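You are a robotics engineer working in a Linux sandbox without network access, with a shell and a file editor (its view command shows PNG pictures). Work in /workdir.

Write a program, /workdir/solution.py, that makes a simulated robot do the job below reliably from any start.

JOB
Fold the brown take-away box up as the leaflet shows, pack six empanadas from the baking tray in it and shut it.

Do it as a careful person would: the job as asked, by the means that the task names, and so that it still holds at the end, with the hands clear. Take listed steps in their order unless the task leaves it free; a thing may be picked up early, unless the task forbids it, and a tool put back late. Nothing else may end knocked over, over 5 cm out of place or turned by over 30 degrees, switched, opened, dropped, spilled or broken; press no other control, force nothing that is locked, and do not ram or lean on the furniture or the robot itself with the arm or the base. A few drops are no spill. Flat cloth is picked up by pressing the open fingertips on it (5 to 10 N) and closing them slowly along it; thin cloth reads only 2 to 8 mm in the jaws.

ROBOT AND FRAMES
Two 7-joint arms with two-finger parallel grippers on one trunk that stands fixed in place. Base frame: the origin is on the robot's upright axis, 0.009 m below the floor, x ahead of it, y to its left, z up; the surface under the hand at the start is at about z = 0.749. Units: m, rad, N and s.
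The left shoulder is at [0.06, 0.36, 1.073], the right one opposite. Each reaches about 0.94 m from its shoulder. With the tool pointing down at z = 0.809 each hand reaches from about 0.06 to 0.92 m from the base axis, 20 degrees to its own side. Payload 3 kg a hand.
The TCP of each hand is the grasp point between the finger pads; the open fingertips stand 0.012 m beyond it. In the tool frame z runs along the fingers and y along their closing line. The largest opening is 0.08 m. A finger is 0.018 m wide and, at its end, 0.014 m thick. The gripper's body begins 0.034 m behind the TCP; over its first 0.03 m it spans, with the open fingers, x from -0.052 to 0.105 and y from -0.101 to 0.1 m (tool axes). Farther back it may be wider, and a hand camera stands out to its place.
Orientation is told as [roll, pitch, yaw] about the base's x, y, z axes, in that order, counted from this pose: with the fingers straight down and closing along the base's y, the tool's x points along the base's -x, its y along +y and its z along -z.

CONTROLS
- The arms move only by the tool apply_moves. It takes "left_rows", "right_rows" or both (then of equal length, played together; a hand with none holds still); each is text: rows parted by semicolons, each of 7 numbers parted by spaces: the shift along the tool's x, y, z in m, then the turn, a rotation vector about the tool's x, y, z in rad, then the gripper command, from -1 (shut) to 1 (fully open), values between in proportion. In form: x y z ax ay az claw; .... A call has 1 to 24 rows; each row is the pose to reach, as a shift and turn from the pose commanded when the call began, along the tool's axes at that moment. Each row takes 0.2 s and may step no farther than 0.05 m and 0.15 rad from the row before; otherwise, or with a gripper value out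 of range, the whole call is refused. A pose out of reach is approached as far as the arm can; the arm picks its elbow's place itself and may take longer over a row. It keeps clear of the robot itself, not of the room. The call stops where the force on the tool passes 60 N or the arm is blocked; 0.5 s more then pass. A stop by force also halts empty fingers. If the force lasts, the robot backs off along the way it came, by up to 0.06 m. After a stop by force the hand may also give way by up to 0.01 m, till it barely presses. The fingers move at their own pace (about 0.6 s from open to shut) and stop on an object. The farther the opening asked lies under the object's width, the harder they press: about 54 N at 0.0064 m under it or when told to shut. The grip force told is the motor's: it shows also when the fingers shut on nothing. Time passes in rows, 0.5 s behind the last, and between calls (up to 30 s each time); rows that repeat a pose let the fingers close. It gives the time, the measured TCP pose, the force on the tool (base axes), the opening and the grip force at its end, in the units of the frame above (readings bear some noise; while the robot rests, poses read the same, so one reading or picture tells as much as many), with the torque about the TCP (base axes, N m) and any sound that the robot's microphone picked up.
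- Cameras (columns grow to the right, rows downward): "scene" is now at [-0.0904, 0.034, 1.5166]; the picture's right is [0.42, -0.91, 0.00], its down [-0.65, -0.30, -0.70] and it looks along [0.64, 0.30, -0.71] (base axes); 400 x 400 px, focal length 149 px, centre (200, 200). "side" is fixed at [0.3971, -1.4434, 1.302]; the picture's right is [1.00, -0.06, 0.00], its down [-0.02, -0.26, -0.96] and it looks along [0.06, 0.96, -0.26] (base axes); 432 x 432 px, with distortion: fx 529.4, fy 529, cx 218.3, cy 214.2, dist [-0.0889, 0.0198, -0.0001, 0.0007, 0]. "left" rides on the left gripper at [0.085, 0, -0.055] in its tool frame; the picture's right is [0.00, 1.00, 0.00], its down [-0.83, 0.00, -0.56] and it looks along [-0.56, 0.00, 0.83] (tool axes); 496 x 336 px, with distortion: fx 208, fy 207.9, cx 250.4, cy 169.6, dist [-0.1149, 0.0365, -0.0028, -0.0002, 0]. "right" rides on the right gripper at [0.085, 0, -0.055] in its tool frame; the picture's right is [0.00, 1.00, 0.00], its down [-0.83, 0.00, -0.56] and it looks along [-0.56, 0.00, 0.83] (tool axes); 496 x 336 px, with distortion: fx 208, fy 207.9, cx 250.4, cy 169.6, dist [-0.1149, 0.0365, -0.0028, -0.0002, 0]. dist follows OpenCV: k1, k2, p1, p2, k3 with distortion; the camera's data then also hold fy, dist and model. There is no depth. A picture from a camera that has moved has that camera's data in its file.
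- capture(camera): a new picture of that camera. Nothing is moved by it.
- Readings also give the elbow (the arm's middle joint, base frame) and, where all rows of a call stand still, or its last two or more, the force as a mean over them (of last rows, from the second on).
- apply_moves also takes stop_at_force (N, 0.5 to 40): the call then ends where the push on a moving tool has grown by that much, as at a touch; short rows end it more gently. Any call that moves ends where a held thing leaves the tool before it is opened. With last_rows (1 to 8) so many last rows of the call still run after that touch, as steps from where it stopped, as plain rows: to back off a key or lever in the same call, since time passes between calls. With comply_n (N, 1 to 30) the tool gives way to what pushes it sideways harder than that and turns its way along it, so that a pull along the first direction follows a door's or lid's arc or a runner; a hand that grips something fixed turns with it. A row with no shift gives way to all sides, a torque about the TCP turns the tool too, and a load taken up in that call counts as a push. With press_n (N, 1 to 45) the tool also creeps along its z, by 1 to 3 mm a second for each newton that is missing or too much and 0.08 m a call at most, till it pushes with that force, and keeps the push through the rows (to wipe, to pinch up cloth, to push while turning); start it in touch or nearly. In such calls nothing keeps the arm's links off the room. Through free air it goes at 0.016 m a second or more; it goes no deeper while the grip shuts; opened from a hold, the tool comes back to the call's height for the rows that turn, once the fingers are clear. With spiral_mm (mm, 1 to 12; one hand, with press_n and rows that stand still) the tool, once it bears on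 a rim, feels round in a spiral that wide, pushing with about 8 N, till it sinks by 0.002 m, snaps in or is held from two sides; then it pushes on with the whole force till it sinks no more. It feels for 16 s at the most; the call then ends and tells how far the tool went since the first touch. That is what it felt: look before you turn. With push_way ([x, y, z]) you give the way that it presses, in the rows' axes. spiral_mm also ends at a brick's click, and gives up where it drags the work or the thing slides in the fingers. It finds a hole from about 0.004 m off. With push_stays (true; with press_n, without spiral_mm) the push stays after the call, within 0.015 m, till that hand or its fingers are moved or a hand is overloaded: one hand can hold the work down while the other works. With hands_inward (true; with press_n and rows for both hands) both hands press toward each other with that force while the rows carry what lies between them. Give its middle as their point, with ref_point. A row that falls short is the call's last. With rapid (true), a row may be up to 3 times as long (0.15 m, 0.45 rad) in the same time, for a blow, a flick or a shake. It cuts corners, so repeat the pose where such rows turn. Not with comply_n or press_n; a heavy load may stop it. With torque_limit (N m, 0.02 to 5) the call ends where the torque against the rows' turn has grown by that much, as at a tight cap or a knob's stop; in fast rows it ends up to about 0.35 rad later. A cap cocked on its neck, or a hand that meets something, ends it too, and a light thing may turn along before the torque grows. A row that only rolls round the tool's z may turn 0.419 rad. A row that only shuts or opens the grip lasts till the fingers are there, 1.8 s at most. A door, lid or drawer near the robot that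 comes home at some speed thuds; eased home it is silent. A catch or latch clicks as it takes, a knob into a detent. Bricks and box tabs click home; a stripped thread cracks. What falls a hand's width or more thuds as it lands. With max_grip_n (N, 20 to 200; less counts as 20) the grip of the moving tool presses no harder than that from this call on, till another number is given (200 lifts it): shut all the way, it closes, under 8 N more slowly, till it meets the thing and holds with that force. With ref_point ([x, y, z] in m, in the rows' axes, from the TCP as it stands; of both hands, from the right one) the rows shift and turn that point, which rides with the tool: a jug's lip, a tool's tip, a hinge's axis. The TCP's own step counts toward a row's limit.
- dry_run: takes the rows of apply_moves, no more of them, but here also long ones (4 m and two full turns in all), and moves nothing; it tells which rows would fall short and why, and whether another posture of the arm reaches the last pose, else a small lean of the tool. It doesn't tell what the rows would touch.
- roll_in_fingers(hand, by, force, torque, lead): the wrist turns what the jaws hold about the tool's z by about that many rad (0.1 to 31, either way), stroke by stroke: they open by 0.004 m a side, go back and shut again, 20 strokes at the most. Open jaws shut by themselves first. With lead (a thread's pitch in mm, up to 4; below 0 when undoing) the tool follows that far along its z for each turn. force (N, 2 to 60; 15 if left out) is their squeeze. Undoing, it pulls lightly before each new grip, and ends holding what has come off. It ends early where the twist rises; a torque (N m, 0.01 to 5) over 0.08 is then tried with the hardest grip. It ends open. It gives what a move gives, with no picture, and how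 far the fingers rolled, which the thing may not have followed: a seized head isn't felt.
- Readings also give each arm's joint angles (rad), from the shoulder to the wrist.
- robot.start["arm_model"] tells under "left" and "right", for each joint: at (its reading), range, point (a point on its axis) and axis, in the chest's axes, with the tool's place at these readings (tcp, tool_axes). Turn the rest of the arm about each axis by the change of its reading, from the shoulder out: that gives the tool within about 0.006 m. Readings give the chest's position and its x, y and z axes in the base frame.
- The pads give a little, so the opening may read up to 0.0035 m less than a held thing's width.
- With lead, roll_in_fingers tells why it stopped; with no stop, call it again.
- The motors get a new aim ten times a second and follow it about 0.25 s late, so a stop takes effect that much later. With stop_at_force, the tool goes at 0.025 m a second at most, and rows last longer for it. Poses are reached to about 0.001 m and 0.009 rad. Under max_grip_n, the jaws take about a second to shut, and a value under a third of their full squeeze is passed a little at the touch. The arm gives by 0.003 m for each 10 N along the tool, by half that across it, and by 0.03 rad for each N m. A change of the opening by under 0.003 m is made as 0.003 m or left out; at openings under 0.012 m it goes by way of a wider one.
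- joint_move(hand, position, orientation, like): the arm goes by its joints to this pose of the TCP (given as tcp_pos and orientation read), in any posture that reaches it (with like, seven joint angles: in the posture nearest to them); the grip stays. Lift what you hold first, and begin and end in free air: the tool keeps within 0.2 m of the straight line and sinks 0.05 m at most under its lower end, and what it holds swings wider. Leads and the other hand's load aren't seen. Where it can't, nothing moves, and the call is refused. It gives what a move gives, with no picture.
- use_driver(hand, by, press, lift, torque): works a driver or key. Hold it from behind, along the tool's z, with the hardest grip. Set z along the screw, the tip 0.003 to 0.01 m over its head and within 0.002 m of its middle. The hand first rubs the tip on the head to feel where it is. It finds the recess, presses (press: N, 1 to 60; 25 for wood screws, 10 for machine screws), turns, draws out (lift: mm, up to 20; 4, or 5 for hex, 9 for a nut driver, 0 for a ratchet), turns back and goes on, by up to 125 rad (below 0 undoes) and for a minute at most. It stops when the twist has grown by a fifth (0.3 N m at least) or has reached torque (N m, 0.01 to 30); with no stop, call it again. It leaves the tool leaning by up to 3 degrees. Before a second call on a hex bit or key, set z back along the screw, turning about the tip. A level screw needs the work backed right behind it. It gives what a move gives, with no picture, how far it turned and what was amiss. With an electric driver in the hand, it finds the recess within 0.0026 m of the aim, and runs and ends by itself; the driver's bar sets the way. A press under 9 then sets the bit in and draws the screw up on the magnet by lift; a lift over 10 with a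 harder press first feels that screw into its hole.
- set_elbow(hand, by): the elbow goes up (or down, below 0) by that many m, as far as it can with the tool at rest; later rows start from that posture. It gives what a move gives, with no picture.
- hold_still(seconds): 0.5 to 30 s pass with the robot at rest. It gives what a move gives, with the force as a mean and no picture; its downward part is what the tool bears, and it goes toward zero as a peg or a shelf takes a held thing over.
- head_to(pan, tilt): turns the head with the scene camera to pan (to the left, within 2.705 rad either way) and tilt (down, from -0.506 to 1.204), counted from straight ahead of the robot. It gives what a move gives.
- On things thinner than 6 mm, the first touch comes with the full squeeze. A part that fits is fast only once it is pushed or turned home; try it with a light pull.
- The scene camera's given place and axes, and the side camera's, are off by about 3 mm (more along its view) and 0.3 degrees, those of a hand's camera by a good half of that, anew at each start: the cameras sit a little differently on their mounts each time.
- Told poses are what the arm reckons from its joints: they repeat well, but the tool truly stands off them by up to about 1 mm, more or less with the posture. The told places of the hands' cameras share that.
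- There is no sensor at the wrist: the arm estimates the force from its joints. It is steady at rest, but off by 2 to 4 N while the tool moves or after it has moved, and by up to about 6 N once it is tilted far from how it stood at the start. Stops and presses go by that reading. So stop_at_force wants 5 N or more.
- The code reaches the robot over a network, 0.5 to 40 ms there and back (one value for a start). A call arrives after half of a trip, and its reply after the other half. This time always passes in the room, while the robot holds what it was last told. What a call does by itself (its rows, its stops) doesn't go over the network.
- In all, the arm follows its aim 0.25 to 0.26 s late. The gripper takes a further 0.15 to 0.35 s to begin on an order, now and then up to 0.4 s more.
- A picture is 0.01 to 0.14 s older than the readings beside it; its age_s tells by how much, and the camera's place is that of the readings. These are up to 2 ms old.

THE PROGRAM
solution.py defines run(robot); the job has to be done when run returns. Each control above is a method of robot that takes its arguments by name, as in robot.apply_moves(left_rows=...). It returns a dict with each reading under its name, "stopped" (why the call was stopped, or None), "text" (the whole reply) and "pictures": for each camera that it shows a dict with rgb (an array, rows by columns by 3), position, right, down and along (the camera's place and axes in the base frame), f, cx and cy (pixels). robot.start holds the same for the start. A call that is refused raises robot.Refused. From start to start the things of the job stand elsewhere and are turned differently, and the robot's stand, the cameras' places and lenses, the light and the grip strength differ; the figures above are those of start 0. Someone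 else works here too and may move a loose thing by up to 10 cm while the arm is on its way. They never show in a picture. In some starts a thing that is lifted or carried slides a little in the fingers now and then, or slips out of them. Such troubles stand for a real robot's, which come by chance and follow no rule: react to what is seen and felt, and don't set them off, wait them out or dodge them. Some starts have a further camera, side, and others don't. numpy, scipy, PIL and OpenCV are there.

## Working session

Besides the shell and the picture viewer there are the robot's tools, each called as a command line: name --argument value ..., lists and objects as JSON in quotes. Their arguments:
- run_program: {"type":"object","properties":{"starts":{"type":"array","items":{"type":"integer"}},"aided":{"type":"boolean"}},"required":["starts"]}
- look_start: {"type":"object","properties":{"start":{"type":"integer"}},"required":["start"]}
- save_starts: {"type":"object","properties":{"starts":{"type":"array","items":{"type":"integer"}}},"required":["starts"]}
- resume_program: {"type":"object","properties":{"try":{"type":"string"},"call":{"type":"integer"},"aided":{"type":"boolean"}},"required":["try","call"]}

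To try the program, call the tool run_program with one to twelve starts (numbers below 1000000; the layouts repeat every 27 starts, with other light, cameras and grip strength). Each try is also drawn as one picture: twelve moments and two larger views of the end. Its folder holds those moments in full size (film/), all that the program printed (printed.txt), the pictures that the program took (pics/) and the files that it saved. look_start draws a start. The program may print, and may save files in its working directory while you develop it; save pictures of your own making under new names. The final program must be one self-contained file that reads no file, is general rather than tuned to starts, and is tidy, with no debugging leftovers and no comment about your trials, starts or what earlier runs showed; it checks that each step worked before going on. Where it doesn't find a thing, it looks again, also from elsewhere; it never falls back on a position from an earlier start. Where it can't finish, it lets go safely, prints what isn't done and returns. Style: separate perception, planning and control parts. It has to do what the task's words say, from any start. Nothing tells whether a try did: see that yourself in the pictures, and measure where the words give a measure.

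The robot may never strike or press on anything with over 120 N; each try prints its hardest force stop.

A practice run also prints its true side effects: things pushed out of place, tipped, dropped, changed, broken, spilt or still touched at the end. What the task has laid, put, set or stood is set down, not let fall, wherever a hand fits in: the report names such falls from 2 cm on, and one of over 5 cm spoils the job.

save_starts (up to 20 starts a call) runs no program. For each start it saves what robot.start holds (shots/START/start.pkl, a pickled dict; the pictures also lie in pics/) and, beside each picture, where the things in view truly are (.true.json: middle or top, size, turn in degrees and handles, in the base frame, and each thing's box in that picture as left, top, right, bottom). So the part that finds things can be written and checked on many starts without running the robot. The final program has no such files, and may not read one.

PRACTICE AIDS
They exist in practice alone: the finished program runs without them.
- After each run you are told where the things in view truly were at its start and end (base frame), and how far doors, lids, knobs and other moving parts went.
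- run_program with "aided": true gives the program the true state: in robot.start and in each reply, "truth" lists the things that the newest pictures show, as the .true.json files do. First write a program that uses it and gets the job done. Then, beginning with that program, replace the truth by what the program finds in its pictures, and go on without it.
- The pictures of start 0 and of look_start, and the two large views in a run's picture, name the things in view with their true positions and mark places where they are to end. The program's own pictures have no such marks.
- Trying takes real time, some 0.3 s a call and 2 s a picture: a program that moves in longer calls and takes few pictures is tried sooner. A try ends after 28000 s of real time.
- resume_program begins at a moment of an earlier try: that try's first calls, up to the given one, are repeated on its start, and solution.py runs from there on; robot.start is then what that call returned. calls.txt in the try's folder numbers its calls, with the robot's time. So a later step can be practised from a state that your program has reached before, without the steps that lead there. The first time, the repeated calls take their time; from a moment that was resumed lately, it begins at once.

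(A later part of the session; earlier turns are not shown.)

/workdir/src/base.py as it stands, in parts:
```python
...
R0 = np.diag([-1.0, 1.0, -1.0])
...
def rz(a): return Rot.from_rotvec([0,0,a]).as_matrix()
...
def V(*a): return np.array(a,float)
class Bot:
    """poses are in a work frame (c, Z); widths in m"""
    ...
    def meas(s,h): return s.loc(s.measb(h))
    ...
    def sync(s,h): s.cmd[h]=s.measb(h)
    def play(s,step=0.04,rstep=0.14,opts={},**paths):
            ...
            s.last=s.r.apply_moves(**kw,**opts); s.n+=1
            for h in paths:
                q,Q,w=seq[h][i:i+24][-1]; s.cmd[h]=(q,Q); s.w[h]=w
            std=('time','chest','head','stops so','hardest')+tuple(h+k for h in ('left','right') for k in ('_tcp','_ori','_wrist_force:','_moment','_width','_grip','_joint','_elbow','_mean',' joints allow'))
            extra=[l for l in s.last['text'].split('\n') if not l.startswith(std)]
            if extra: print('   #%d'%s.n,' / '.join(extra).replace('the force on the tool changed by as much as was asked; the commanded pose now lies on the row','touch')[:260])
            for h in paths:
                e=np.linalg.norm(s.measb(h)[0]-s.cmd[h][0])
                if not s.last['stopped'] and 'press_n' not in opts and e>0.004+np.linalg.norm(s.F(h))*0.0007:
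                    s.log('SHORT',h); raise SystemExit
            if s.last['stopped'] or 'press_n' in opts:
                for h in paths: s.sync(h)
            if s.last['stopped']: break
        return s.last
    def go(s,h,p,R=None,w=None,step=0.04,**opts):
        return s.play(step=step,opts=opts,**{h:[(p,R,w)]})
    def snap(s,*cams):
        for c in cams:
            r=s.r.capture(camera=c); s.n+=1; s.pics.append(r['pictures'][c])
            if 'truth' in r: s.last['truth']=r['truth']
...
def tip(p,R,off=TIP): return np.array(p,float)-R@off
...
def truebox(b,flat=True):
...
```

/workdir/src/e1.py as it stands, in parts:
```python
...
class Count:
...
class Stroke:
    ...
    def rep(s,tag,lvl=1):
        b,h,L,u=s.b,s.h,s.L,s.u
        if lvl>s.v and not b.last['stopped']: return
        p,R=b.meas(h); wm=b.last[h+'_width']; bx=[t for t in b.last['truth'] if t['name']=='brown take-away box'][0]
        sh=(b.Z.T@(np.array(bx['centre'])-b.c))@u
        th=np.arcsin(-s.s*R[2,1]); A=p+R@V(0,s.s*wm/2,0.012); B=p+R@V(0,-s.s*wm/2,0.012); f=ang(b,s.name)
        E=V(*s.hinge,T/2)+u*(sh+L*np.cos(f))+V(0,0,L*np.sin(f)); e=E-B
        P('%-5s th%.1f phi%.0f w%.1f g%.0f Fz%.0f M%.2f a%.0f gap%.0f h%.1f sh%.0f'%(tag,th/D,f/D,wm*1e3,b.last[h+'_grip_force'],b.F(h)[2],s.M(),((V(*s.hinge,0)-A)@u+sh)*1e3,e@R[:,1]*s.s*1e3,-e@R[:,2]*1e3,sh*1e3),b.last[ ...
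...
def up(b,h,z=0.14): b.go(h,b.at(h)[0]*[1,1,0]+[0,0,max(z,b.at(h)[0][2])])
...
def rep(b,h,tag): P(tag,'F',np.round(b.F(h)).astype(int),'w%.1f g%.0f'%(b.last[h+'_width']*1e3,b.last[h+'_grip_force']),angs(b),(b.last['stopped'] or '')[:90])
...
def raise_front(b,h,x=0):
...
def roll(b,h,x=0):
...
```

```bash
cd /workdir; cat $(ls -d runs/* | tail -1)/log.txt | cut -c1-170; tail -1 $(ls -d runs/* | tail -1)/calls.txt
```

```text
#233 pinch F [ 2 -1  2] w2.4 g23 IW=88 WT=2 RBE=88 LBE=90 RFE=88 LFE=92 box[0 0 1] y-169 t0 
#234 lift 30 F [-1 11  0] w2.6 g24 IW=84 BW=4 WT=2 FW=8 RBE=88 LBE=90 RFE=88 LFE=92 box[0 0 8] y-169 t4 
#235 lift 60 F [1 5 2] w2.4 g21 IW=46 WT=-1 FW=56 RBE=88 LBE=90 RFE=88 LFE=92 box[ 1 -1  1] y-169 t0 
#236 lift 88 F [0 3 6] w2.4 g21 IW=23 WT=-2 FW=84 RBE=88 LBE=90 RFE=88 LFE=92 box[ 1 -1  1] y-169 t0 
#238 back F [ 4  0 -2] w2.4 g21 IW=50 WT=-1 FW=48 RBE=88 LBE=90 RFE=88 LFE=92 box[ 1 -1  1] y-169 t0 
#240 free F [ 0 -1 -1] w40.3 g0 IW=50 WT=-1 RBE=88 LBE=90 FW=46 RFE=88 box[ 1 -1  1] y-169 t0 
#241 start F [ 2 -2  1] w40.3 g0 IW=50 WT=-1 FW=46 RBE=88 LBE=90 RFE=88 box[0 0 1] y-169 t0 
#242 r1 F [-1  2  1] w40.3 g0 WT=2 IW=75 FW=71 RFE=88 LFE=92 RBE=88 LBE=90 box[0 0 1] y-169 t0 
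#243 r2 F [0 2 0] w40.5 g0 WT=3 IW=75 FW=88 RFE=89 LFE=92 RBE=88 LBE=90 box[0 0 1] y-169 t0 
#245 r3 F [0 4 9] w42.9 g0 WT=7 IW=91 FW=91 LFE=94 RFE=92 RBE=88 LBE=90 box[0 0 1] y-169 t0 
#246 r4 F [-5  3 23] w34.1 g0 IW=106 WT=12 FW=91 LFE=91 RFE=91 RBE=88 LBE=90 box[0 0 1] y-169 t0 
#248 r5 F [-5 -2 32] w29.3 g13 IW=113 WT=21 FW=90 LFE=90 RFE=90 RBE=88 LBE=90 box[0 0 1] y-169 t0 
#249 r6 F [-2 -7 26] w25.0 g12 IW=115 WT=31 FW=90 LFE=90 RFE=90 RBE=88 LBE=90 box[0 0 1] y-169 t0 
#250 r7 F [ 0 -5 13] w14.4 g12 IW=118 FW=90 WT=49 LFE=90 RFE=90 RBE=88 LBE=90 box[0 0 1] y-169 t0 
#252 r8 F [-1 -2 13] w7.4 g45 IW=124 FW=90 WT=56 LFE=90 RFE=90 RBE=88 LBE=90 box[0 0 1] y-169 t0 
#253 r9 F [-7  3 31] w7.4 g45 IW=123 FW=90 WT=56 LFE=90 RFE=90 RBE=88 LBE=90 box[0 0 1] y-169 t0 
255 393.0 s apply_moves
```

```bash
cd /workdir
sed -i 's/e>0.004+np.linalg.norm/e>0.009+np.linalg.norm/' src/base.py
cat src/base.py src/e1.py > solution.py; cat >> solution.py <<'EOF'
def run(robot):
    b=Bot(Count(robot,252)); h='left'
    b.c=V(0.554,-0.0455,0.7487); b.Z=rz(10.7*D); truebox(b)
    b.play(left=[(None,None,0.05)]*4); b.sync(h); rep(b,h,'open'); up(b,h); rep(b,h,'up')
    R=rz(-90*D)@R0
    b.go(h,tip((0,0.1035,0.12),R),R,0.079); b.snap(h); b.go(h,tip((0,0.1035,0.065),R))
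    for z in (55,50,45,40,36):
        b.go(h,tip((0,0.1035,z/1e3),R),step=0.002); rep(b,h,'press %d z%.1f'%(z,b.meas(h)[0][2]*1e3-12))
    b.snap(h,'right')
    up(b,h); rep(b,h,'up'); b.snap(h,'right'); up(b,'right')
EOF
```

```text
(no output)
```

resume_program --try "024_start13" --call 252 --aided true

```text
start 13: the program ran to its end; ended at 406 s after 16 calls; force stops 0; side effects: none; picture: runs/025_start13/film.png
truly, at the start (base frame, m): brown take-away box middle [0.554, -0.045, 0.75], turned -169.0 degrees; empanada middle [0.682, 0.27, 0.764], turned 123.0 degrees; brown take-away box inside top [0.554, -0.047, 0.751], turned -169.0 degrees; empanada middle [0.628, 0.495, 0.764], turned 129.0 degrees; empanada middle [0.558, 0.446, 0.764], turned 122.0 degrees; empanada middle [0.752, 0.319, 0.764], turned 128.0 degrees; empanada middle [0.62, 0.358, 0.764], turned 127.0 degrees; empanada middle [0.69, 0.407, 0.764], turned 120.0 degrees; brown take-away box front wall middle [0.529, 0.084, 0.75], turned to -0.0 degrees (shut 90.0, open 0.0); brown take-away box right side middle [0.424, -0.07, 0.75], turned to 0.0 degrees (shut 90.0, open 0.0); brown take-away box right front ear middle [0.399, 0.06, 0.75], turned to -0.0 degrees (shut 90.0, open 0.0); brown take-away box wall top middle [0.524, 0.113, 0.75], turned to -0.0 degrees (shut 90.0, open 0.0); brown take-away box inner wall middle [0.518, 0.141, 0.75], turned to -0.0 degrees (shut 90.0, open 0.0); brown take-away box left side middle [0.684, -0.021, 0.75], turned to 0.0 degrees (shut 90.0, open 0.0); brown take-away box back wall middle [0.578, -0.175, 0.75], turned to -0.0 degrees (shut 90.0, open 0.0); brown take-away box left front ear middle [0.659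, 0.109, 0.75], turned to -0.0 degrees (shut 90.0, open 0.0)
truly, at the end (base frame, m): brown take-away box middle [0.597, -0.055, 0.75], turned -169.0 degrees; empanada middle [0.682, 0.27, 0.764], turned 123.0 degrees; brown take-away box inside top [0.598, -0.056, 0.751], turned -169.0 degrees; empanada middle [0.628, 0.495, 0.764], turned 129.0 degrees; empanada middle [0.558, 0.446, 0.764], turned 122.0 degrees; empanada middle [0.752, 0.319, 0.764], turned 128.0 degrees; empanada middle [0.62, 0.358, 0.764], turned 127.0 degrees; empanada middle [0.69, 0.407, 0.764], turned 120.0 degrees; brown take-away box inner wall middle [0.573, 0.068, 0.81], turned to 65.3 degrees (shut 90.0, open 0.0); brown take-away box wall top middle [0.569, 0.086, 0.79], turned to 27.9 degrees (shut 90.0, open 0.0); brown take-away box front wall middle [0.573, 0.067, 0.769], turned to 45.4 degrees (shut 90.0, open 0.0); brown take-away box back wall middle [0.623, -0.184, 0.75], turned to -0.0 degrees (shut 90.0, open 0.0); brown take-away box left front ear middle [0.658, 0.061, 0.78], turned to 92.7 degrees (shut 90.0, open 0.0); brown take-away box right front ear middle [0.499, 0.031, 0.779], turned to 88.1 degrees (shut 90.0, open 0.0); brown take-away box right back ear middle [0.538, -0.172, 0.779], turned to 87.8 degrees (shut 90.0, open 0.0); brown take-away box left back ear middle [0.698, -0.139, 0.78], turned to 90.3 degrees (shut 90.0, open 0.0)
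truly, parts that move: brown take-away box front wall turns from 90 (shut) to 0 (open) degrees: -0 at the start, -0 to 90.9 on the way, 45.4 at the end; brown take-away box right side turns from 90 (shut) to 0 (open) degrees: 0 at the start, 0 to 90.4 on the way, 83.4 at the end; brown take-away box right front ear turns from 90 (shut) to 0 (open) degrees: -0 at the start, -0 to 137.1 on the way, 88.1 at the end; brown take-away box wall top turns from 90 (shut) to 0 (open) degrees: -0 at the start, -2.3 to 55.7 on the way, 27.9 at the end; brown take-away box inner wall turns from 90 (shut) to 0 (open) degrees: -0 at the start, -0 to 123.7 on the way, 65.3 at the end; brown take-away box left side turns from 90 (shut) to 0 (open) degrees: 0 at the start, 0 to 89.6 on the way, 80.3 at the end; brown take-away box back wall turns from 90 (shut) to 0 (open) degrees: -0 at the start, -0 to 3.9 on the way, -0 at the end; brown take-away box left front ear turns from 90 (shut) to 0 (open) degrees: -0 at the start, -0 to 137 on the way, 92.7 at the end
#16 SHORT r p[  -3.7 -146.3  128.4] e[ -3.2   0.6 -11.6] F[ 1.4  0.7 -1.6] w79.4 box[-1  0  1] y-169 t0 IW=65 WT=28 FW=45 LFE=93 RFE=88 RBE=88 LBE=90 RS=83 LS=80
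```

```bash
cd /workdir; cat $(ls -d runs/* | tail -1)/log.txt | cut -c1-170; tail -1 $(ls -d runs/* | tail -1)/calls.txt; ls $(ls -d runs/* | tail -1)/pics
```

```text
#253 open F [ 1 -2  1] w49.9 g0 FW=88 IW=107 WT=41 LFE=90 RFE=90 RBE=88 LBE=90 box[0 0 1] y-169 t0 
#254 up F [ 0 -1  1] w49.9 g0 IW=65 RBE=88 WT=28 LBE=90 FW=51 LFE=88 box[0 0 1] y-169 t0 
#258 press 55 z56.2 F [-5  1 20] w78.9 g0 IW=89 WT=33 FW=46 RFE=95 LFE=100 RBE=88 LBE=90 box[0 0 1] y-169 t0 
#259 press 50 z55.9 F [-9  3 31] w78.9 g0 IW=89 WT=33 FW=47 RFE=103 LFE=107 RBE=88 LBE=90 box[0 0 1] y-169 t0 
#260 press 45 z55.4 F [-9  4 40] w78.9 g0 IW=90 WT=32 FW=48 RFE=114 RBE=88 LFE=116 LBE=90 box[0 0 1] y-169 t0 
#261 press 40 z55.3 F [-11   3  47] w78.9 g0 IW=91 WT=31 FW=50 RBE=88 LBE=90 RFE=125 LFE=127 box[0 0 1] y-169 t0 
#262 press 36 z54.9 F [-13   3  55] w78.9 g0 IW=92 WT=30 FW=51 RBE=88 LBE=90 RFE=137 LFE=137 box[0 0 1] y-169 t0 
#265 up F [ 1  1 -2] w78.9 g0 IW=65 RBE=88 LBE=90 WT=28 FW=45 RFE=88 LFE=93 box[0 0 1] y-169 t0 
268 405.8 s apply_moves
299_left.json
299_left.png
307_left.json
307_left.png
308_right.json
308_right.png
310_left.json
310_left.png
311_right.json
311_right.png
```

```bash
cd /workdir; ls; cat src/base.py; cat src/e1.py; tail -40 solution.py
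```

```text
pics
runs
shots
solution.py
src
start0
tools
v
Run 019/020: src/e1.py Stroke.stick (0->50/55, rest 26-28) + Stroke.fold (->136, rest 79; th=clip(.6*(phi-25),th0,25)) work. First lift needs B really ON the table at squeeze (hover 0.5 mm fails).
Run 022: e1.py ear() works (152->88); B must pass side's end wider (side may be 73deg; got 30 N). Pre-crease of inner wall goes all into H3 (141->82), H2 stays 1.
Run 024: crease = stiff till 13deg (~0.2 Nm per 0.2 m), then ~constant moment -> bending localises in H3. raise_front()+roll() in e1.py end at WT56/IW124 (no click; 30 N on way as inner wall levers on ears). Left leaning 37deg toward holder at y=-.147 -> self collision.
import numpy as np, cv2, pickle, time
from scipy.spatial.transform import Rotation as Rot, Slerp
np.set_printoptions(precision=4,suppress=True,linewidth=200)
R0 = np.diag([-1.0, 1.0, -1.0])
D=np.pi/180
def ori2R(o): return Rot.from_euler('xyz', o).as_matrix() @ R0
def R2ori(R): return Rot.from_matrix(R @ R0).as_euler('xyz')
def rz(a): return Rot.from_rotvec([0,0,a]).as_matrix()
def ry(a): return Rot.from_rotvec([0,a,0]).as_matrix()
def rx(a): return Rot.from_rotvec([a,0,0]).as_matrix()
def V(*a): return np.array(a,float)
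class Bot:
    """poses are in a work frame (c, Z); widths in m"""
    def __init__(s, robot):
        s.r=robot; s.last=robot.start; s.cmd={}; s.w={}; s.c=np.zeros(3); s.Z=np.eye(3); s.n=0; s.pics=[]; s.ang={}
        for h in ('left','right'):
            s.sync(h); s.w[h]=min(0.08,max(0,s.last[h+'_width']))
    def measb(s,h): return np.array(s.last[h+'_tcp_pos']), ori2R(s.last[h+'_orientation'])
    def loc(s,pr): return s.Z.T@(pr[0]-s.c), s.Z.T@pr[1]
    def meas(s,h): return s.loc(s.measb(h))
    def at(s,h): return s.loc(s.cmd[h])
    def F(s,h): return s.Z.T@np.array(s.last[h+'_wrist_force'])
    def sync(s,h): s.cmd[h]=s.measb(h)
    def play(s,step=0.04,rstep=0.14,opts={},**paths):
        n=len(next(iter(paths.values()))); seq={h:[] for h in paths}
        cur={h:(*s.cmd[h],s.w[h]) for h in paths}
        for i in range(n):
            nxt={}; m=1
            for h,P in paths.items():
                p,R,w=(list(P[i])+[None,None])[:3]
                p=cur[h][0] if p is None else s.c+s.Z@np.array(p,float); R=cur[h][1] if R is None else s.Z@R; w=cur[h][2] if w is None else w
                rv=Rot.from_matrix(cur[h][1].T@R).as_rotvec(); nxt[h]=(p,R,w,rv)
                m=max(m,int(np.ceil(max(np.linalg.norm(p-cur[h][0])/step,np.linalg.norm(rv)/rstep))))
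            for h in paths:
                p,R,w,rv=nxt[h]; p0,Ra,w0=cur[h]
                seq[h]+=[(p0+(p-p0)*k/m,Ra@Rot.from_rotvec(rv*k/m).as_matrix(),w) for k in range(1,m+1)]
                cur[h]=(p,R,w)
        N=len(next(iter(seq.values())))
        for i in range(0,N,24):
            kw={}
            for h in paths:
                a,A=s.cmd[h]
                kw[h+'_rows']=';'.join(' '.join('%.5f'%v for v in [*(A.T@(q-a)),*Rot.from_matrix(A.T@Q).as_rotvec(),np.clip(w/0.04-1,-1,1)]) for q,Q,w in seq[h][i:i+24])
            s.last=s.r.apply_moves(**kw,**opts); s.n+=1
            for h in paths:
                q,Q,w=seq[h][i:i+24][-1]; s.cmd[h]=(q,Q); s.w[h]=w
            std=('time','chest','head','stops so','hardest')+tuple(h+k for h in ('left','right') for k in ('_tcp','_ori','_wrist_force:','_moment','_width','_grip','_joint','_elbow','_mean',' joints allow'))
            extra=[l for l in s.last['text'].split('\n') if not l.startswith(std)]
            if extra: print('   #%d'%s.n,' / '.join(extra).replace('the force on the tool changed by as much as was asked; the commanded pose now lies on the row','touch')[:260])
            for h in paths:
                e=np.linalg.norm(s.measb(h)[0]-s.cmd[h][0])
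                if not s.last['stopped'] and 'press_n' not in opts and e>0.009+np.linalg.norm(s.F(h))*0.0007:
                    s.log('SHORT',h); raise SystemExit
            if s.last['stopped'] or 'press_n' in opts:
                for h in paths: s.sync(h)
            if s.last['stopped']: break
        return s.last
    def go(s,h,p,R=None,w=None,step=0.04,**opts):
        return s.play(step=step,opts=opts,**{h:[(p,R,w)]})
    def snap(s,*cams):
        for c in cams:
            r=s.r.capture(camera=c); s.n+=1; s.pics.append(r['pictures'][c])
            if 'truth' in r: s.last['truth']=r['truth']
    def log(s,tag,*hs):
        o='#%d %s '%(s.n,tag)
        for h in hs: o+='%s p%s e%s F%s w%.1f '%(h[0],np.round(s.meas(h)[0]*1e3,1),np.round((s.meas(h)[0]-s.at(h)[0])*1e3,1),np.round(s.F(h),1),s.last[h+'_width']*1e3)
        print(o+s.tstr())
    def tstr(s):
        o=[]
        for t in s.last.get('truth',[]):
            if t['name']=='brown take-away box':
                v='box%s y%.0f t%s'%(np.round(s.Z.T@(np.array(t['centre'])-s.c)*1e3).astype(int),t['yaw'],t['tilt'])
                if s.ang.get('box')!=v: o.append(v)
                s.ang['box']=v
            if 'now' in t:
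                n=''.join(x[0] for x in t['name'][20:].split()).upper()
                if abs(s.ang.get(n,0)-t['now'])>0.5: o.append('%s=%.0f'%(n,t['now']))
                s.ang[n]=t['now']
        return ' '.join(o)
def boxframe(truth):
    b=[t for t in truth if t['name']=='brown take-away box'][0]
    return np.array(b['centre']), rz(np.radians(b['yaw']+180))
TIP=V(0,0,0.012)
def tip(p,R,off=TIP): return np.array(p,float)-R@off
PIV={'right side':(-0.106,0),'left side':(0.106,0),'back wall':(0,-0.1057),'front wall':(0,0.1056)}
PIVF={'lid':(0,-0.158),'lid flap':(0,-0.361),'right lid wing':(-0.1025,-0.2597),'left lid wing':(0.1025,-0.2597)}
def truebox(b,flat=True):
    A=[];B=[]
    for t in b.last['truth']:
        n=t['name'][20:]
        if t['name']=='brown take-away box': A.append((0,0));B.append(t['centre'][:2]); y0=(t['yaw']+180)*D
        P=PIV.get(n) or (flat and PIVF.get(n))
        if P: A.append(P);B.append(t['pivot'][:2])
    A=np.array(A);B=np.array(B); a=A-A.mean(0);c=B-B.mean(0)
    w=0.01
    y=np.arctan2((a[:,0]*c[:,1]-a[:,1]*c[:,0]).sum()+w*np.sin(y0),(a*c).sum()+w*np.cos(y0))
    b.Z=rz(y); b.c=np.r_[B.mean(0)-b.Z[:2,:2]@A.mean(0),b.c[2]]
T=0.0024; FT=0.014
LOG=open('log.txt','w')
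NC=[0]
def P(*a): print('#%d'%NC[0],*a,file=LOG,flush=True)
class Count:
    def __init__(s,r,n=0): s.r=r; s.start=r.start; NC[0]=n
    def __getattr__(s,k):
        def f(**kw): NC[0]+=1; return getattr(s.r,k)(**kw)
        return f
def ang(b,name):
    if name=='roll': return ang(b,'wall top')+ang(b,'inner wall')
    for t in b.last['truth']:
        if t['name'][20:]==name: return t['now']*D
    return np.nan
class Stroke:
    def __init__(s,b,h,name,hinge,out,L,yaw,verbose=1):
        s.b,s.h,s.name,s.hinge,s.L,s.v=b,h,name,hinge,L,verbose
        s.u=V(np.cos(out),np.sin(out),0); s.ax=np.cross(V(0,0,1),-s.u)
        s.R1=rz(yaw)@R0; s.s=np.sign(s.R1[:,1]@-s.u)
    def pose(s,th,w,pr):
        R=Rot.from_rotvec(s.ax*th).as_matrix()@s.R1
        return (V(*s.hinge,T-pr)-s.u*s.uA-R@V(0,s.s*(w/2+FT),0.012),R,w)
    def rep(s,tag,lvl=1):
        b,h,L,u=s.b,s.h,s.L,s.u
        if lvl>s.v and not b.last['stopped']: return
        p,R=b.meas(h); wm=b.last[h+'_width']; bx=[t for t in b.last['truth'] if t['name']=='brown take-away box'][0]
        sh=(b.Z.T@(np.array(bx['centre'])-b.c))@u
        th=np.arcsin(-s.s*R[2,1]); A=p+R@V(0,s.s*wm/2,0.012); B=p+R@V(0,-s.s*wm/2,0.012); f=ang(b,s.name)
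        E=V(*s.hinge,T/2)+u*(sh+L*np.cos(f))+V(0,0,L*np.sin(f)); e=E-B
        P('%-5s th%.1f phi%.0f w%.1f g%.0f Fz%.0f M%.2f a%.0f gap%.0f h%.1f sh%.0f'%(tag,th/D,f/D,wm*1e3,b.last[h+'_grip_force'],b.F(h)[2],s.M(),((V(*s.hinge,0)-A)@u+sh)*1e3,e@R[:,1]*s.s*1e3,-e@R[:,2]*1e3,sh*1e3),b.last['stopped'] or '')
    def mv(s,*p,**k): s.b.play(**k,**{s.h:list(p)})
    def look(s):
        b,h=s.b,s.h; truebox(b); s.uA=0.03
        s.mv((b.at(h)[0]*[1,1,0]+[0,0,0.14],),s.pose(0,0.08,-0.13)); b.snap(h); truebox(b)
        return ang(b,s.name)
    def M(s): return -(s.b.Z.T@np.array(s.b.last[s.h+'_moment']))@s.ax
    def th(s): return np.arcsin(-s.s*s.b.meas(s.h)[1][2,1])
    def g(s): return s.b.last[s.h+'_grip_force']
    def step(s,th,pr):
        w=s.b.last[s.h+'_width']-0.0032; s.mv(*[s.pose(th,w,pr)]*3); s.rep('step',2); return w
    def stick(s,phi0,thmax=33,Fz=30,gap=0.004,hold=3):
        b,L=s.b,s.L
        a=0.079-gap-L*np.cos(phi0); w=0.079; s.uA=a+FT
        flat=L*np.sin(phi0)<0.003
        th=-2*D if flat else 3*D; pr=0.013
        P('--- stick',s.name,'phi0 %.0f a %.0f'%(phi0/D,a*1e3))
        s.mv(s.pose(th,w,-0.06),s.pose(th,w,-0.006)); s.mv(s.pose(th,w,pr),step=0.003); s.rep('press',2)
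        if flat:
            t0=s.th()
            for i in range(8):
                th+=(1.5 if i==0 else 0.5)*D; pr+=np.clip((Fz-b.F(s.h)[2])*0.0002,-0.001,0.002); s.mv(s.pose(th,w,pr)); s.rep('lean',2)
                if s.th()-t0>0.2*D: break
            th-=s.th()-t0+0.7*D; s.mv(s.pose(th,w,pr)); s.rep('back',2)
        for i in range(5):
            w=s.step(th,pr)
            if s.g()>8: break
        while th<thmax*D-1e-6:
            th+=(7 if th<2*D else 3)*D; pr+=np.clip((Fz-b.F(s.h)[2])*0.0002,-0.001,0.002)
            s.mv(s.pose(th,w,pr)); s.rep('tilt',2)
            n=0
            while s.g()<10 and n<2: w=s.step(th,pr); n+=1
            if s.g()<2: break
        b.last=b.r.hold_still(seconds=hold); s.rep('held')
        s.off(th,w)
    def off(s,th,w):
        p,R,_=s.pose(th,w,-0.002)
        s.mv((p,R,w),(p,R,w),(p,R,w),(p+[0,0,0.002],R,0.08),(p+[0,0,0.002],R,0.08),(p+[0,0,0.002],R,0.08),(p+[0,0,0.01]+s.u*0.01,R,0.08),(p+[0,0,0.08]+s.u*0.02,R,0.08)); s.rep('off')
    def fold(s,phi0,phi1,Fz=28,gap=0.005,hold=5,thend=25,amax=0.05):
        b,L=s.b,s.L
        th0=np.clip(np.arcsin((L*np.sin(phi0)-0.025)/0.094),1*D,20*D)
        s.uA=min(amax+FT,(0.079-gap+FT-L*np.cos(phi0-th0))/np.cos(th0)); w=0.079; pr=0.013
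        P('--- fold',s.name,'phi0 %.0f a %.0f'%(phi0/D,(s.uA-FT)*1e3))
        s.mv(s.pose(th0,w,-0.06),s.pose(th0,w,-0.006)); s.mv(s.pose(th0,w,pr),step=0.003); s.rep('press',2)
        rows=[]; path=[]
        phis=np.arange(phi0,phi1+0.01,0.5*D)
        for phi in phis:
            th=np.clip(0.6*(phi-25*D),th0,thend*D); d=phi-th
            hh=s.uA*np.sin(th)+(0.018 if d<np.pi/2 else 0.001)
            wn=s.uA*np.cos(th)+min(L,hh/np.sin(d))*np.cos(d)+T/2/np.sin(d)*(hh/np.sin(d)<L)-FT-0.001
            while w-wn>0.0036 or phi==phis[-1] and w-wn>0.0015:
                w-=0.0036
                rows+=[s.pose(th,w,pr)]*2; path.append((th,w,phi))
                if len(rows)>=6 or phi==phis[-1]:
                    s.mv(*rows); rows=[]; s.rep('f%.0f'%(phi/D),2)
                    pr+=np.clip((Fz-b.F(s.h)[2])*0.0002,-0.002,0.002)
        if rows: s.mv(*rows)
        b.last=b.r.hold_still(seconds=hold); s.rep('held')
        back=[q for q in path[::-1] if q[2]>0.68*(phi1-13*D)-10*D]
        s.mv(*[s.pose(th,w,pr*0.5) for th,w,_ in back]); s.rep('back',2)
        s.off(*back[-1][:2])
    def run(s,target,end):
        for i in range(5):
            f=s.look()
            if f>target*D: break
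            if s.L*np.sin(f)<0.020: s.stick(f)
            else: s.fold(f,end*D); break

def up(b,h,z=0.14): b.go(h,b.at(h)[0]*[1,1,0]+[0,0,max(z,b.at(h)[0][2])])
def hold(b,h,x,y,yaw,pr=0.012,w=0.079):
    R=rz(yaw*D)@R0; up(b,h)
    b.play(**{h:[(tip((x,y,0.13),R),R,w),(tip((x,y,T+0.005),R),R,w)]}); b.go(h,tip((x,y,T-pr),R),R,step=0.003)
def angs(b): return ' '.join('%s=%.0f'%(''.join(x[0] for x in t['name'][20:].split()).upper(),t['now']) for t in b.last['truth'] if 'now' in t and abs(t['now'])>0.6)+''.join(' box%s y%.0f t%s'%(np.round(b.Z.T@(np.array(t['centre'])-b.c)*1e3).astype(int),t['yaw'],t['tilt']) for t in b.last['truth'] if t['name']=='brown take-away box')
def rep(b,h,tag): P(tag,'F',np.round(b.F(h)).astype(int),'w%.1f g%.0f'%(b.last[h+'_width']*1e3,b.last[h+'_grip_force']),angs(b),(b.last['stopped'] or '')[:90])
def ear(b,h,sx,sy,yaw,psi=28,z=0.025,v=False):
    truebox(b); R=rz(yaw*D)@R0
    def Q(p,q,w=79,z=z): return (tip((sx*(0.106-(p-w/2)/1e3),sy*(0.103+q/1e3),z),R),R,w/1e3)
    def mv(*a,step=0.006): b.play(step=step,**{h:list(a)})
    up(b,h); mv(Q(-26+79,45,z=0.12),step=0.04); b.snap(h); mv(Q(-26+79,45,z=0.014),step=0.03)
    mv(Q(79,45,z=0.014),Q(22+79,35,z=0.016)); v and rep(b,h,'ear a')
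    mv(*[Q(36+79,10,z=0.018)]*6); v and rep(b,h,'ear b')
    mv(Q(36+79,62),Q(32,62,44),step=0.02); v and rep(b,h,'ear b2')
    mv(Q(32,12,44),Q(26,8,38)); v and rep(b,h,'ear b3')
    mv(Q(26,-28,38)); v and rep(b,h,'ear c')
    w=2.6+37*np.tan(psi*D)
    mv(Q(w-3,-28,w),*[Q(w-3,-28,w)]*22); rep(b,h,'ear d')
    mv(Q(26,-28,38),Q(26,-28,38),Q(26,-28,38),Q(26,22,38)); mv(Q(26,22,38,0.12),step=0.03); rep(b,h,'ear e')
def raise_front(b,h,x=0):
    truebox(b)
    def G(f1,tl,w,r=0.0584,dz=0):
        H3=V(x,0.1056+r*np.cos(f1*D),T/2+r*np.sin(f1*D)+dz); R=rx(tl*D)@R0
        return (H3-R[:,2]*0.034,R,w)
    def mv(*a,step=0.008,**k): b.play(step=step,opts=k,**{h:list(a)})
    up(b,h); mv(G(0,0,0.05,dz=0.1),G(0,0,0.05),step=0.03); mv(G(0,0,0.0),max_grip_n=20); rep(b,h,'pinch')
    for rng in ((10,20,30),(40,50,60),(70,80,88)):
        mv(*[G(f,f*0.15,0,r=0.055) for f in rng]); rep(b,h,'lift %d'%rng[-1])
    b.last=b.r.hold_still(seconds=4)
    mv(*[G(f,f*0.15,0,r=0.057) for f in (70,50)]); rep(b,h,'back')
    p,R,_=G(50,7,0.04); mv((p,R,0.04)); mv((p-R[:,2]*0.05,R,0.04),step=0.02); rep(b,h,'free')
def roll(b,h,x=0):
    truebox(b)
    def B(y,z,lam,w):
        R=rx(-lam*D)@R0; w=w/1e3
        return (V(x,y/1e3,z/1e3)-R@V(0,w/2,0.012),R,w)
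    def mv(*a,step=0.006,**k): b.play(step=step,rstep=0.1,opts=k,**{h:list(a)})
    mv(B(210,130,0,42),B(210,45,35,42),step=0.03); rep(b,h,'start')
    mv(B(140,45,35,42)); rep(b,h,'r1')
    mv(B(108,45,35,42)); rep(b,h,'r2'); b.snap(h)
    mv(B(108,40,15,42)); rep(b,h,'r3')
    mv(B(108,34,5,38),B(108,30,0,34),B(108,30,0,34)); rep(b,h,'r4'); b.snap(h)
    mv(B(108,24,0,28),B(108,24,0,28),B(108,18,0,22),B(108,18,0,22)); rep(b,h,'r5')
    mv(*[B(108,15,0,15)]*3); rep(b,h,'r6')
    mv(*[(B(108,14,0,8)[0],None,0)]*6,max_grip_n=20); rep(b,h,'r7'); b.snap(h)
    mv(*[(B(108,14,0,8)[0],None,0)]*6,max_grip_n=45); rep(b,h,'r8')
    mv((B(108,6,0,8)[0],None,0),step=0.002); rep(b,h,'r9')
    mv((B(108,14,0,8)[0],None,0)); mv((None,None,0.03)); rep(b,h,'open')
    up(b,h); rep(b,h,'up'); b.snap(h)
def raise_front(b,h,x=0):
    truebox(b)
    def G(f1,tl,w,r=0.0584,dz=0):
        H3=V(x,0.1056+r*np.cos(f1*D),T/2+r*np.sin(f1*D)+dz); R=rx(tl*D)@R0
        return (H3-R[:,2]*0.034,R,w)
    def mv(*a,step=0.008,**k): b.play(step=step,opts=k,**{h:list(a)})
    up(b,h); mv(G(0,0,0.05,dz=0.1),G(0,0,0.05),step=0.03); mv(G(0,0,0.0),max_grip_n=20); rep(b,h,'pinch')
    for rng in ((10,20,30),(40,50,60),(70,80,88)):
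        mv(*[G(f,f*0.15,0,r=0.055) for f in rng]); rep(b,h,'lift %d'%rng[-1])
    b.last=b.r.hold_still(seconds=4)
    mv(*[G(f,f*0.15,0,r=0.057) for f in (70,50)]); rep(b,h,'back')
    p,R,_=G(50,7,0.04); mv((p,R,0.04)); mv((p-R[:,2]*0.05,R,0.04),step=0.02); rep(b,h,'free')
def roll(b,h,x=0):
    truebox(b)
    def B(y,z,lam,w):
        R=rx(-lam*D)@R0; w=w/1e3
        return (V(x,y/1e3,z/1e3)-R@V(0,w/2,0.012),R,w)
    def mv(*a,step=0.006,**k): b.play(step=step,rstep=0.1,opts=k,**{h:list(a)})
    mv(B(210,130,0,42),B(210,45,35,42),step=0.03); rep(b,h,'start')
    mv(B(140,45,35,42)); rep(b,h,'r1')
    mv(B(108,45,35,42)); rep(b,h,'r2'); b.snap(h)
    mv(B(108,40,15,42)); rep(b,h,'r3')
    mv(B(108,34,5,38),B(108,30,0,34),B(108,30,0,34)); rep(b,h,'r4'); b.snap(h)
    mv(B(108,24,0,28),B(108,24,0,28),B(108,18,0,22),B(108,18,0,22)); rep(b,h,'r5')
    mv(*[B(108,15,0,15)]*3); rep(b,h,'r6')
    mv(*[(B(108,14,0,8)[0],None,0)]*6,max_grip_n=20); rep(b,h,'r7'); b.snap(h)
    mv(*[(B(108,14,0,8)[0],None,0)]*6,max_grip_n=45); rep(b,h,'r8')
    mv((B(108,6,0,8)[0],None,0),step=0.002); rep(b,h,'r9')
    mv((B(108,14,0,8)[0],None,0)); mv((None,None,0.03)); rep(b,h,'open')
    up(b,h); rep(b,h,'up'); b.snap(h)
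def run(robot):
    b=Bot(Count(robot,252)); h='left'
    b.c=V(0.554,-0.0455,0.7487); b.Z=rz(10.7*D); truebox(b)
    b.play(left=[(None,None,0.05)]*4); b.sync(h); rep(b,h,'open'); up(b,h); rep(b,h,'up')
    R=rz(-90*D)@R0
    b.go(h,tip((0,0.1035,0.12),R),R,0.079); b.snap(h); b.go(h,tip((0,0.1035,0.065),R))
    for z in (55,50,45,40,36):
        b.go(h,tip((0,0.1035,z/1e3),R),step=0.002); rep(b,h,'press %d z%.1f'%(z,b.meas(h)[0][2]*1e3-12))
    b.snap(h,'right')
    up(b,h); rep(b,h,'up'); b.snap(h,'right'); up(b,'right')
```

```bash
cd /workdir; ls v | head -100; ls runs; cat src/cam.py; cat tools/c.py; nproc; free -g
```

```text
a.png
b.png
ov_left0.png
ov_left1.png
ov_left2.png
ov_right0.png
ov_right1.png
ov_right2.png
ov_scene0.png
ov_scene1.png
ov_scene2.png
ov_side0.png
ov_side1.png
ov_side2.png
003_start3
004_start13
005_start13
006_start13
007_start13
008_start13
009_start13
010_start13
011_start13
012_start13
013_start13
014_start13
015_start13
016_start13
017_start13
018_start13
019_start13
020_start13
021_start13
022_start13
023_start13
024_start13
025_start13
def cam_axes(p): return np.array([p['right'],p['down'],p['along']],float)
def project(p,X):
    X=np.asarray(X,float); q=(X-np.asarray(p['position']))@cam_axes(p).T
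    z=np.maximum(q[...,2],1e-6); x=q[...,0]/z; y=q[...,1]/z
    k1,k2,p1,p2,k3=p.get('dist',np.zeros(5))
    r2=x*x+y*y; d=1+r2*(k1+r2*(k2+r2*k3))
    u=x*d+2*p1*x*y+p2*(r2+2*x*x); v=y*d+p1*(r2+2*y*y)+2*p2*x*y
    return np.stack([u*p['f']+p['cx'],v*p.get('fy',p['f'])+p['cy']],-1)
import sys; sys.path.insert(0,'/workdir/src')
exec(open('/workdir/src/base.py').read()); exec(open('/workdir/src/cam.py').read())
np.set_printoptions(precision=4,suppress=True,linewidth=200)
2
               total        used        free      shared  buff/cache   available
Mem:               3           0           3           0           0           3
Swap:              0           0           0
```

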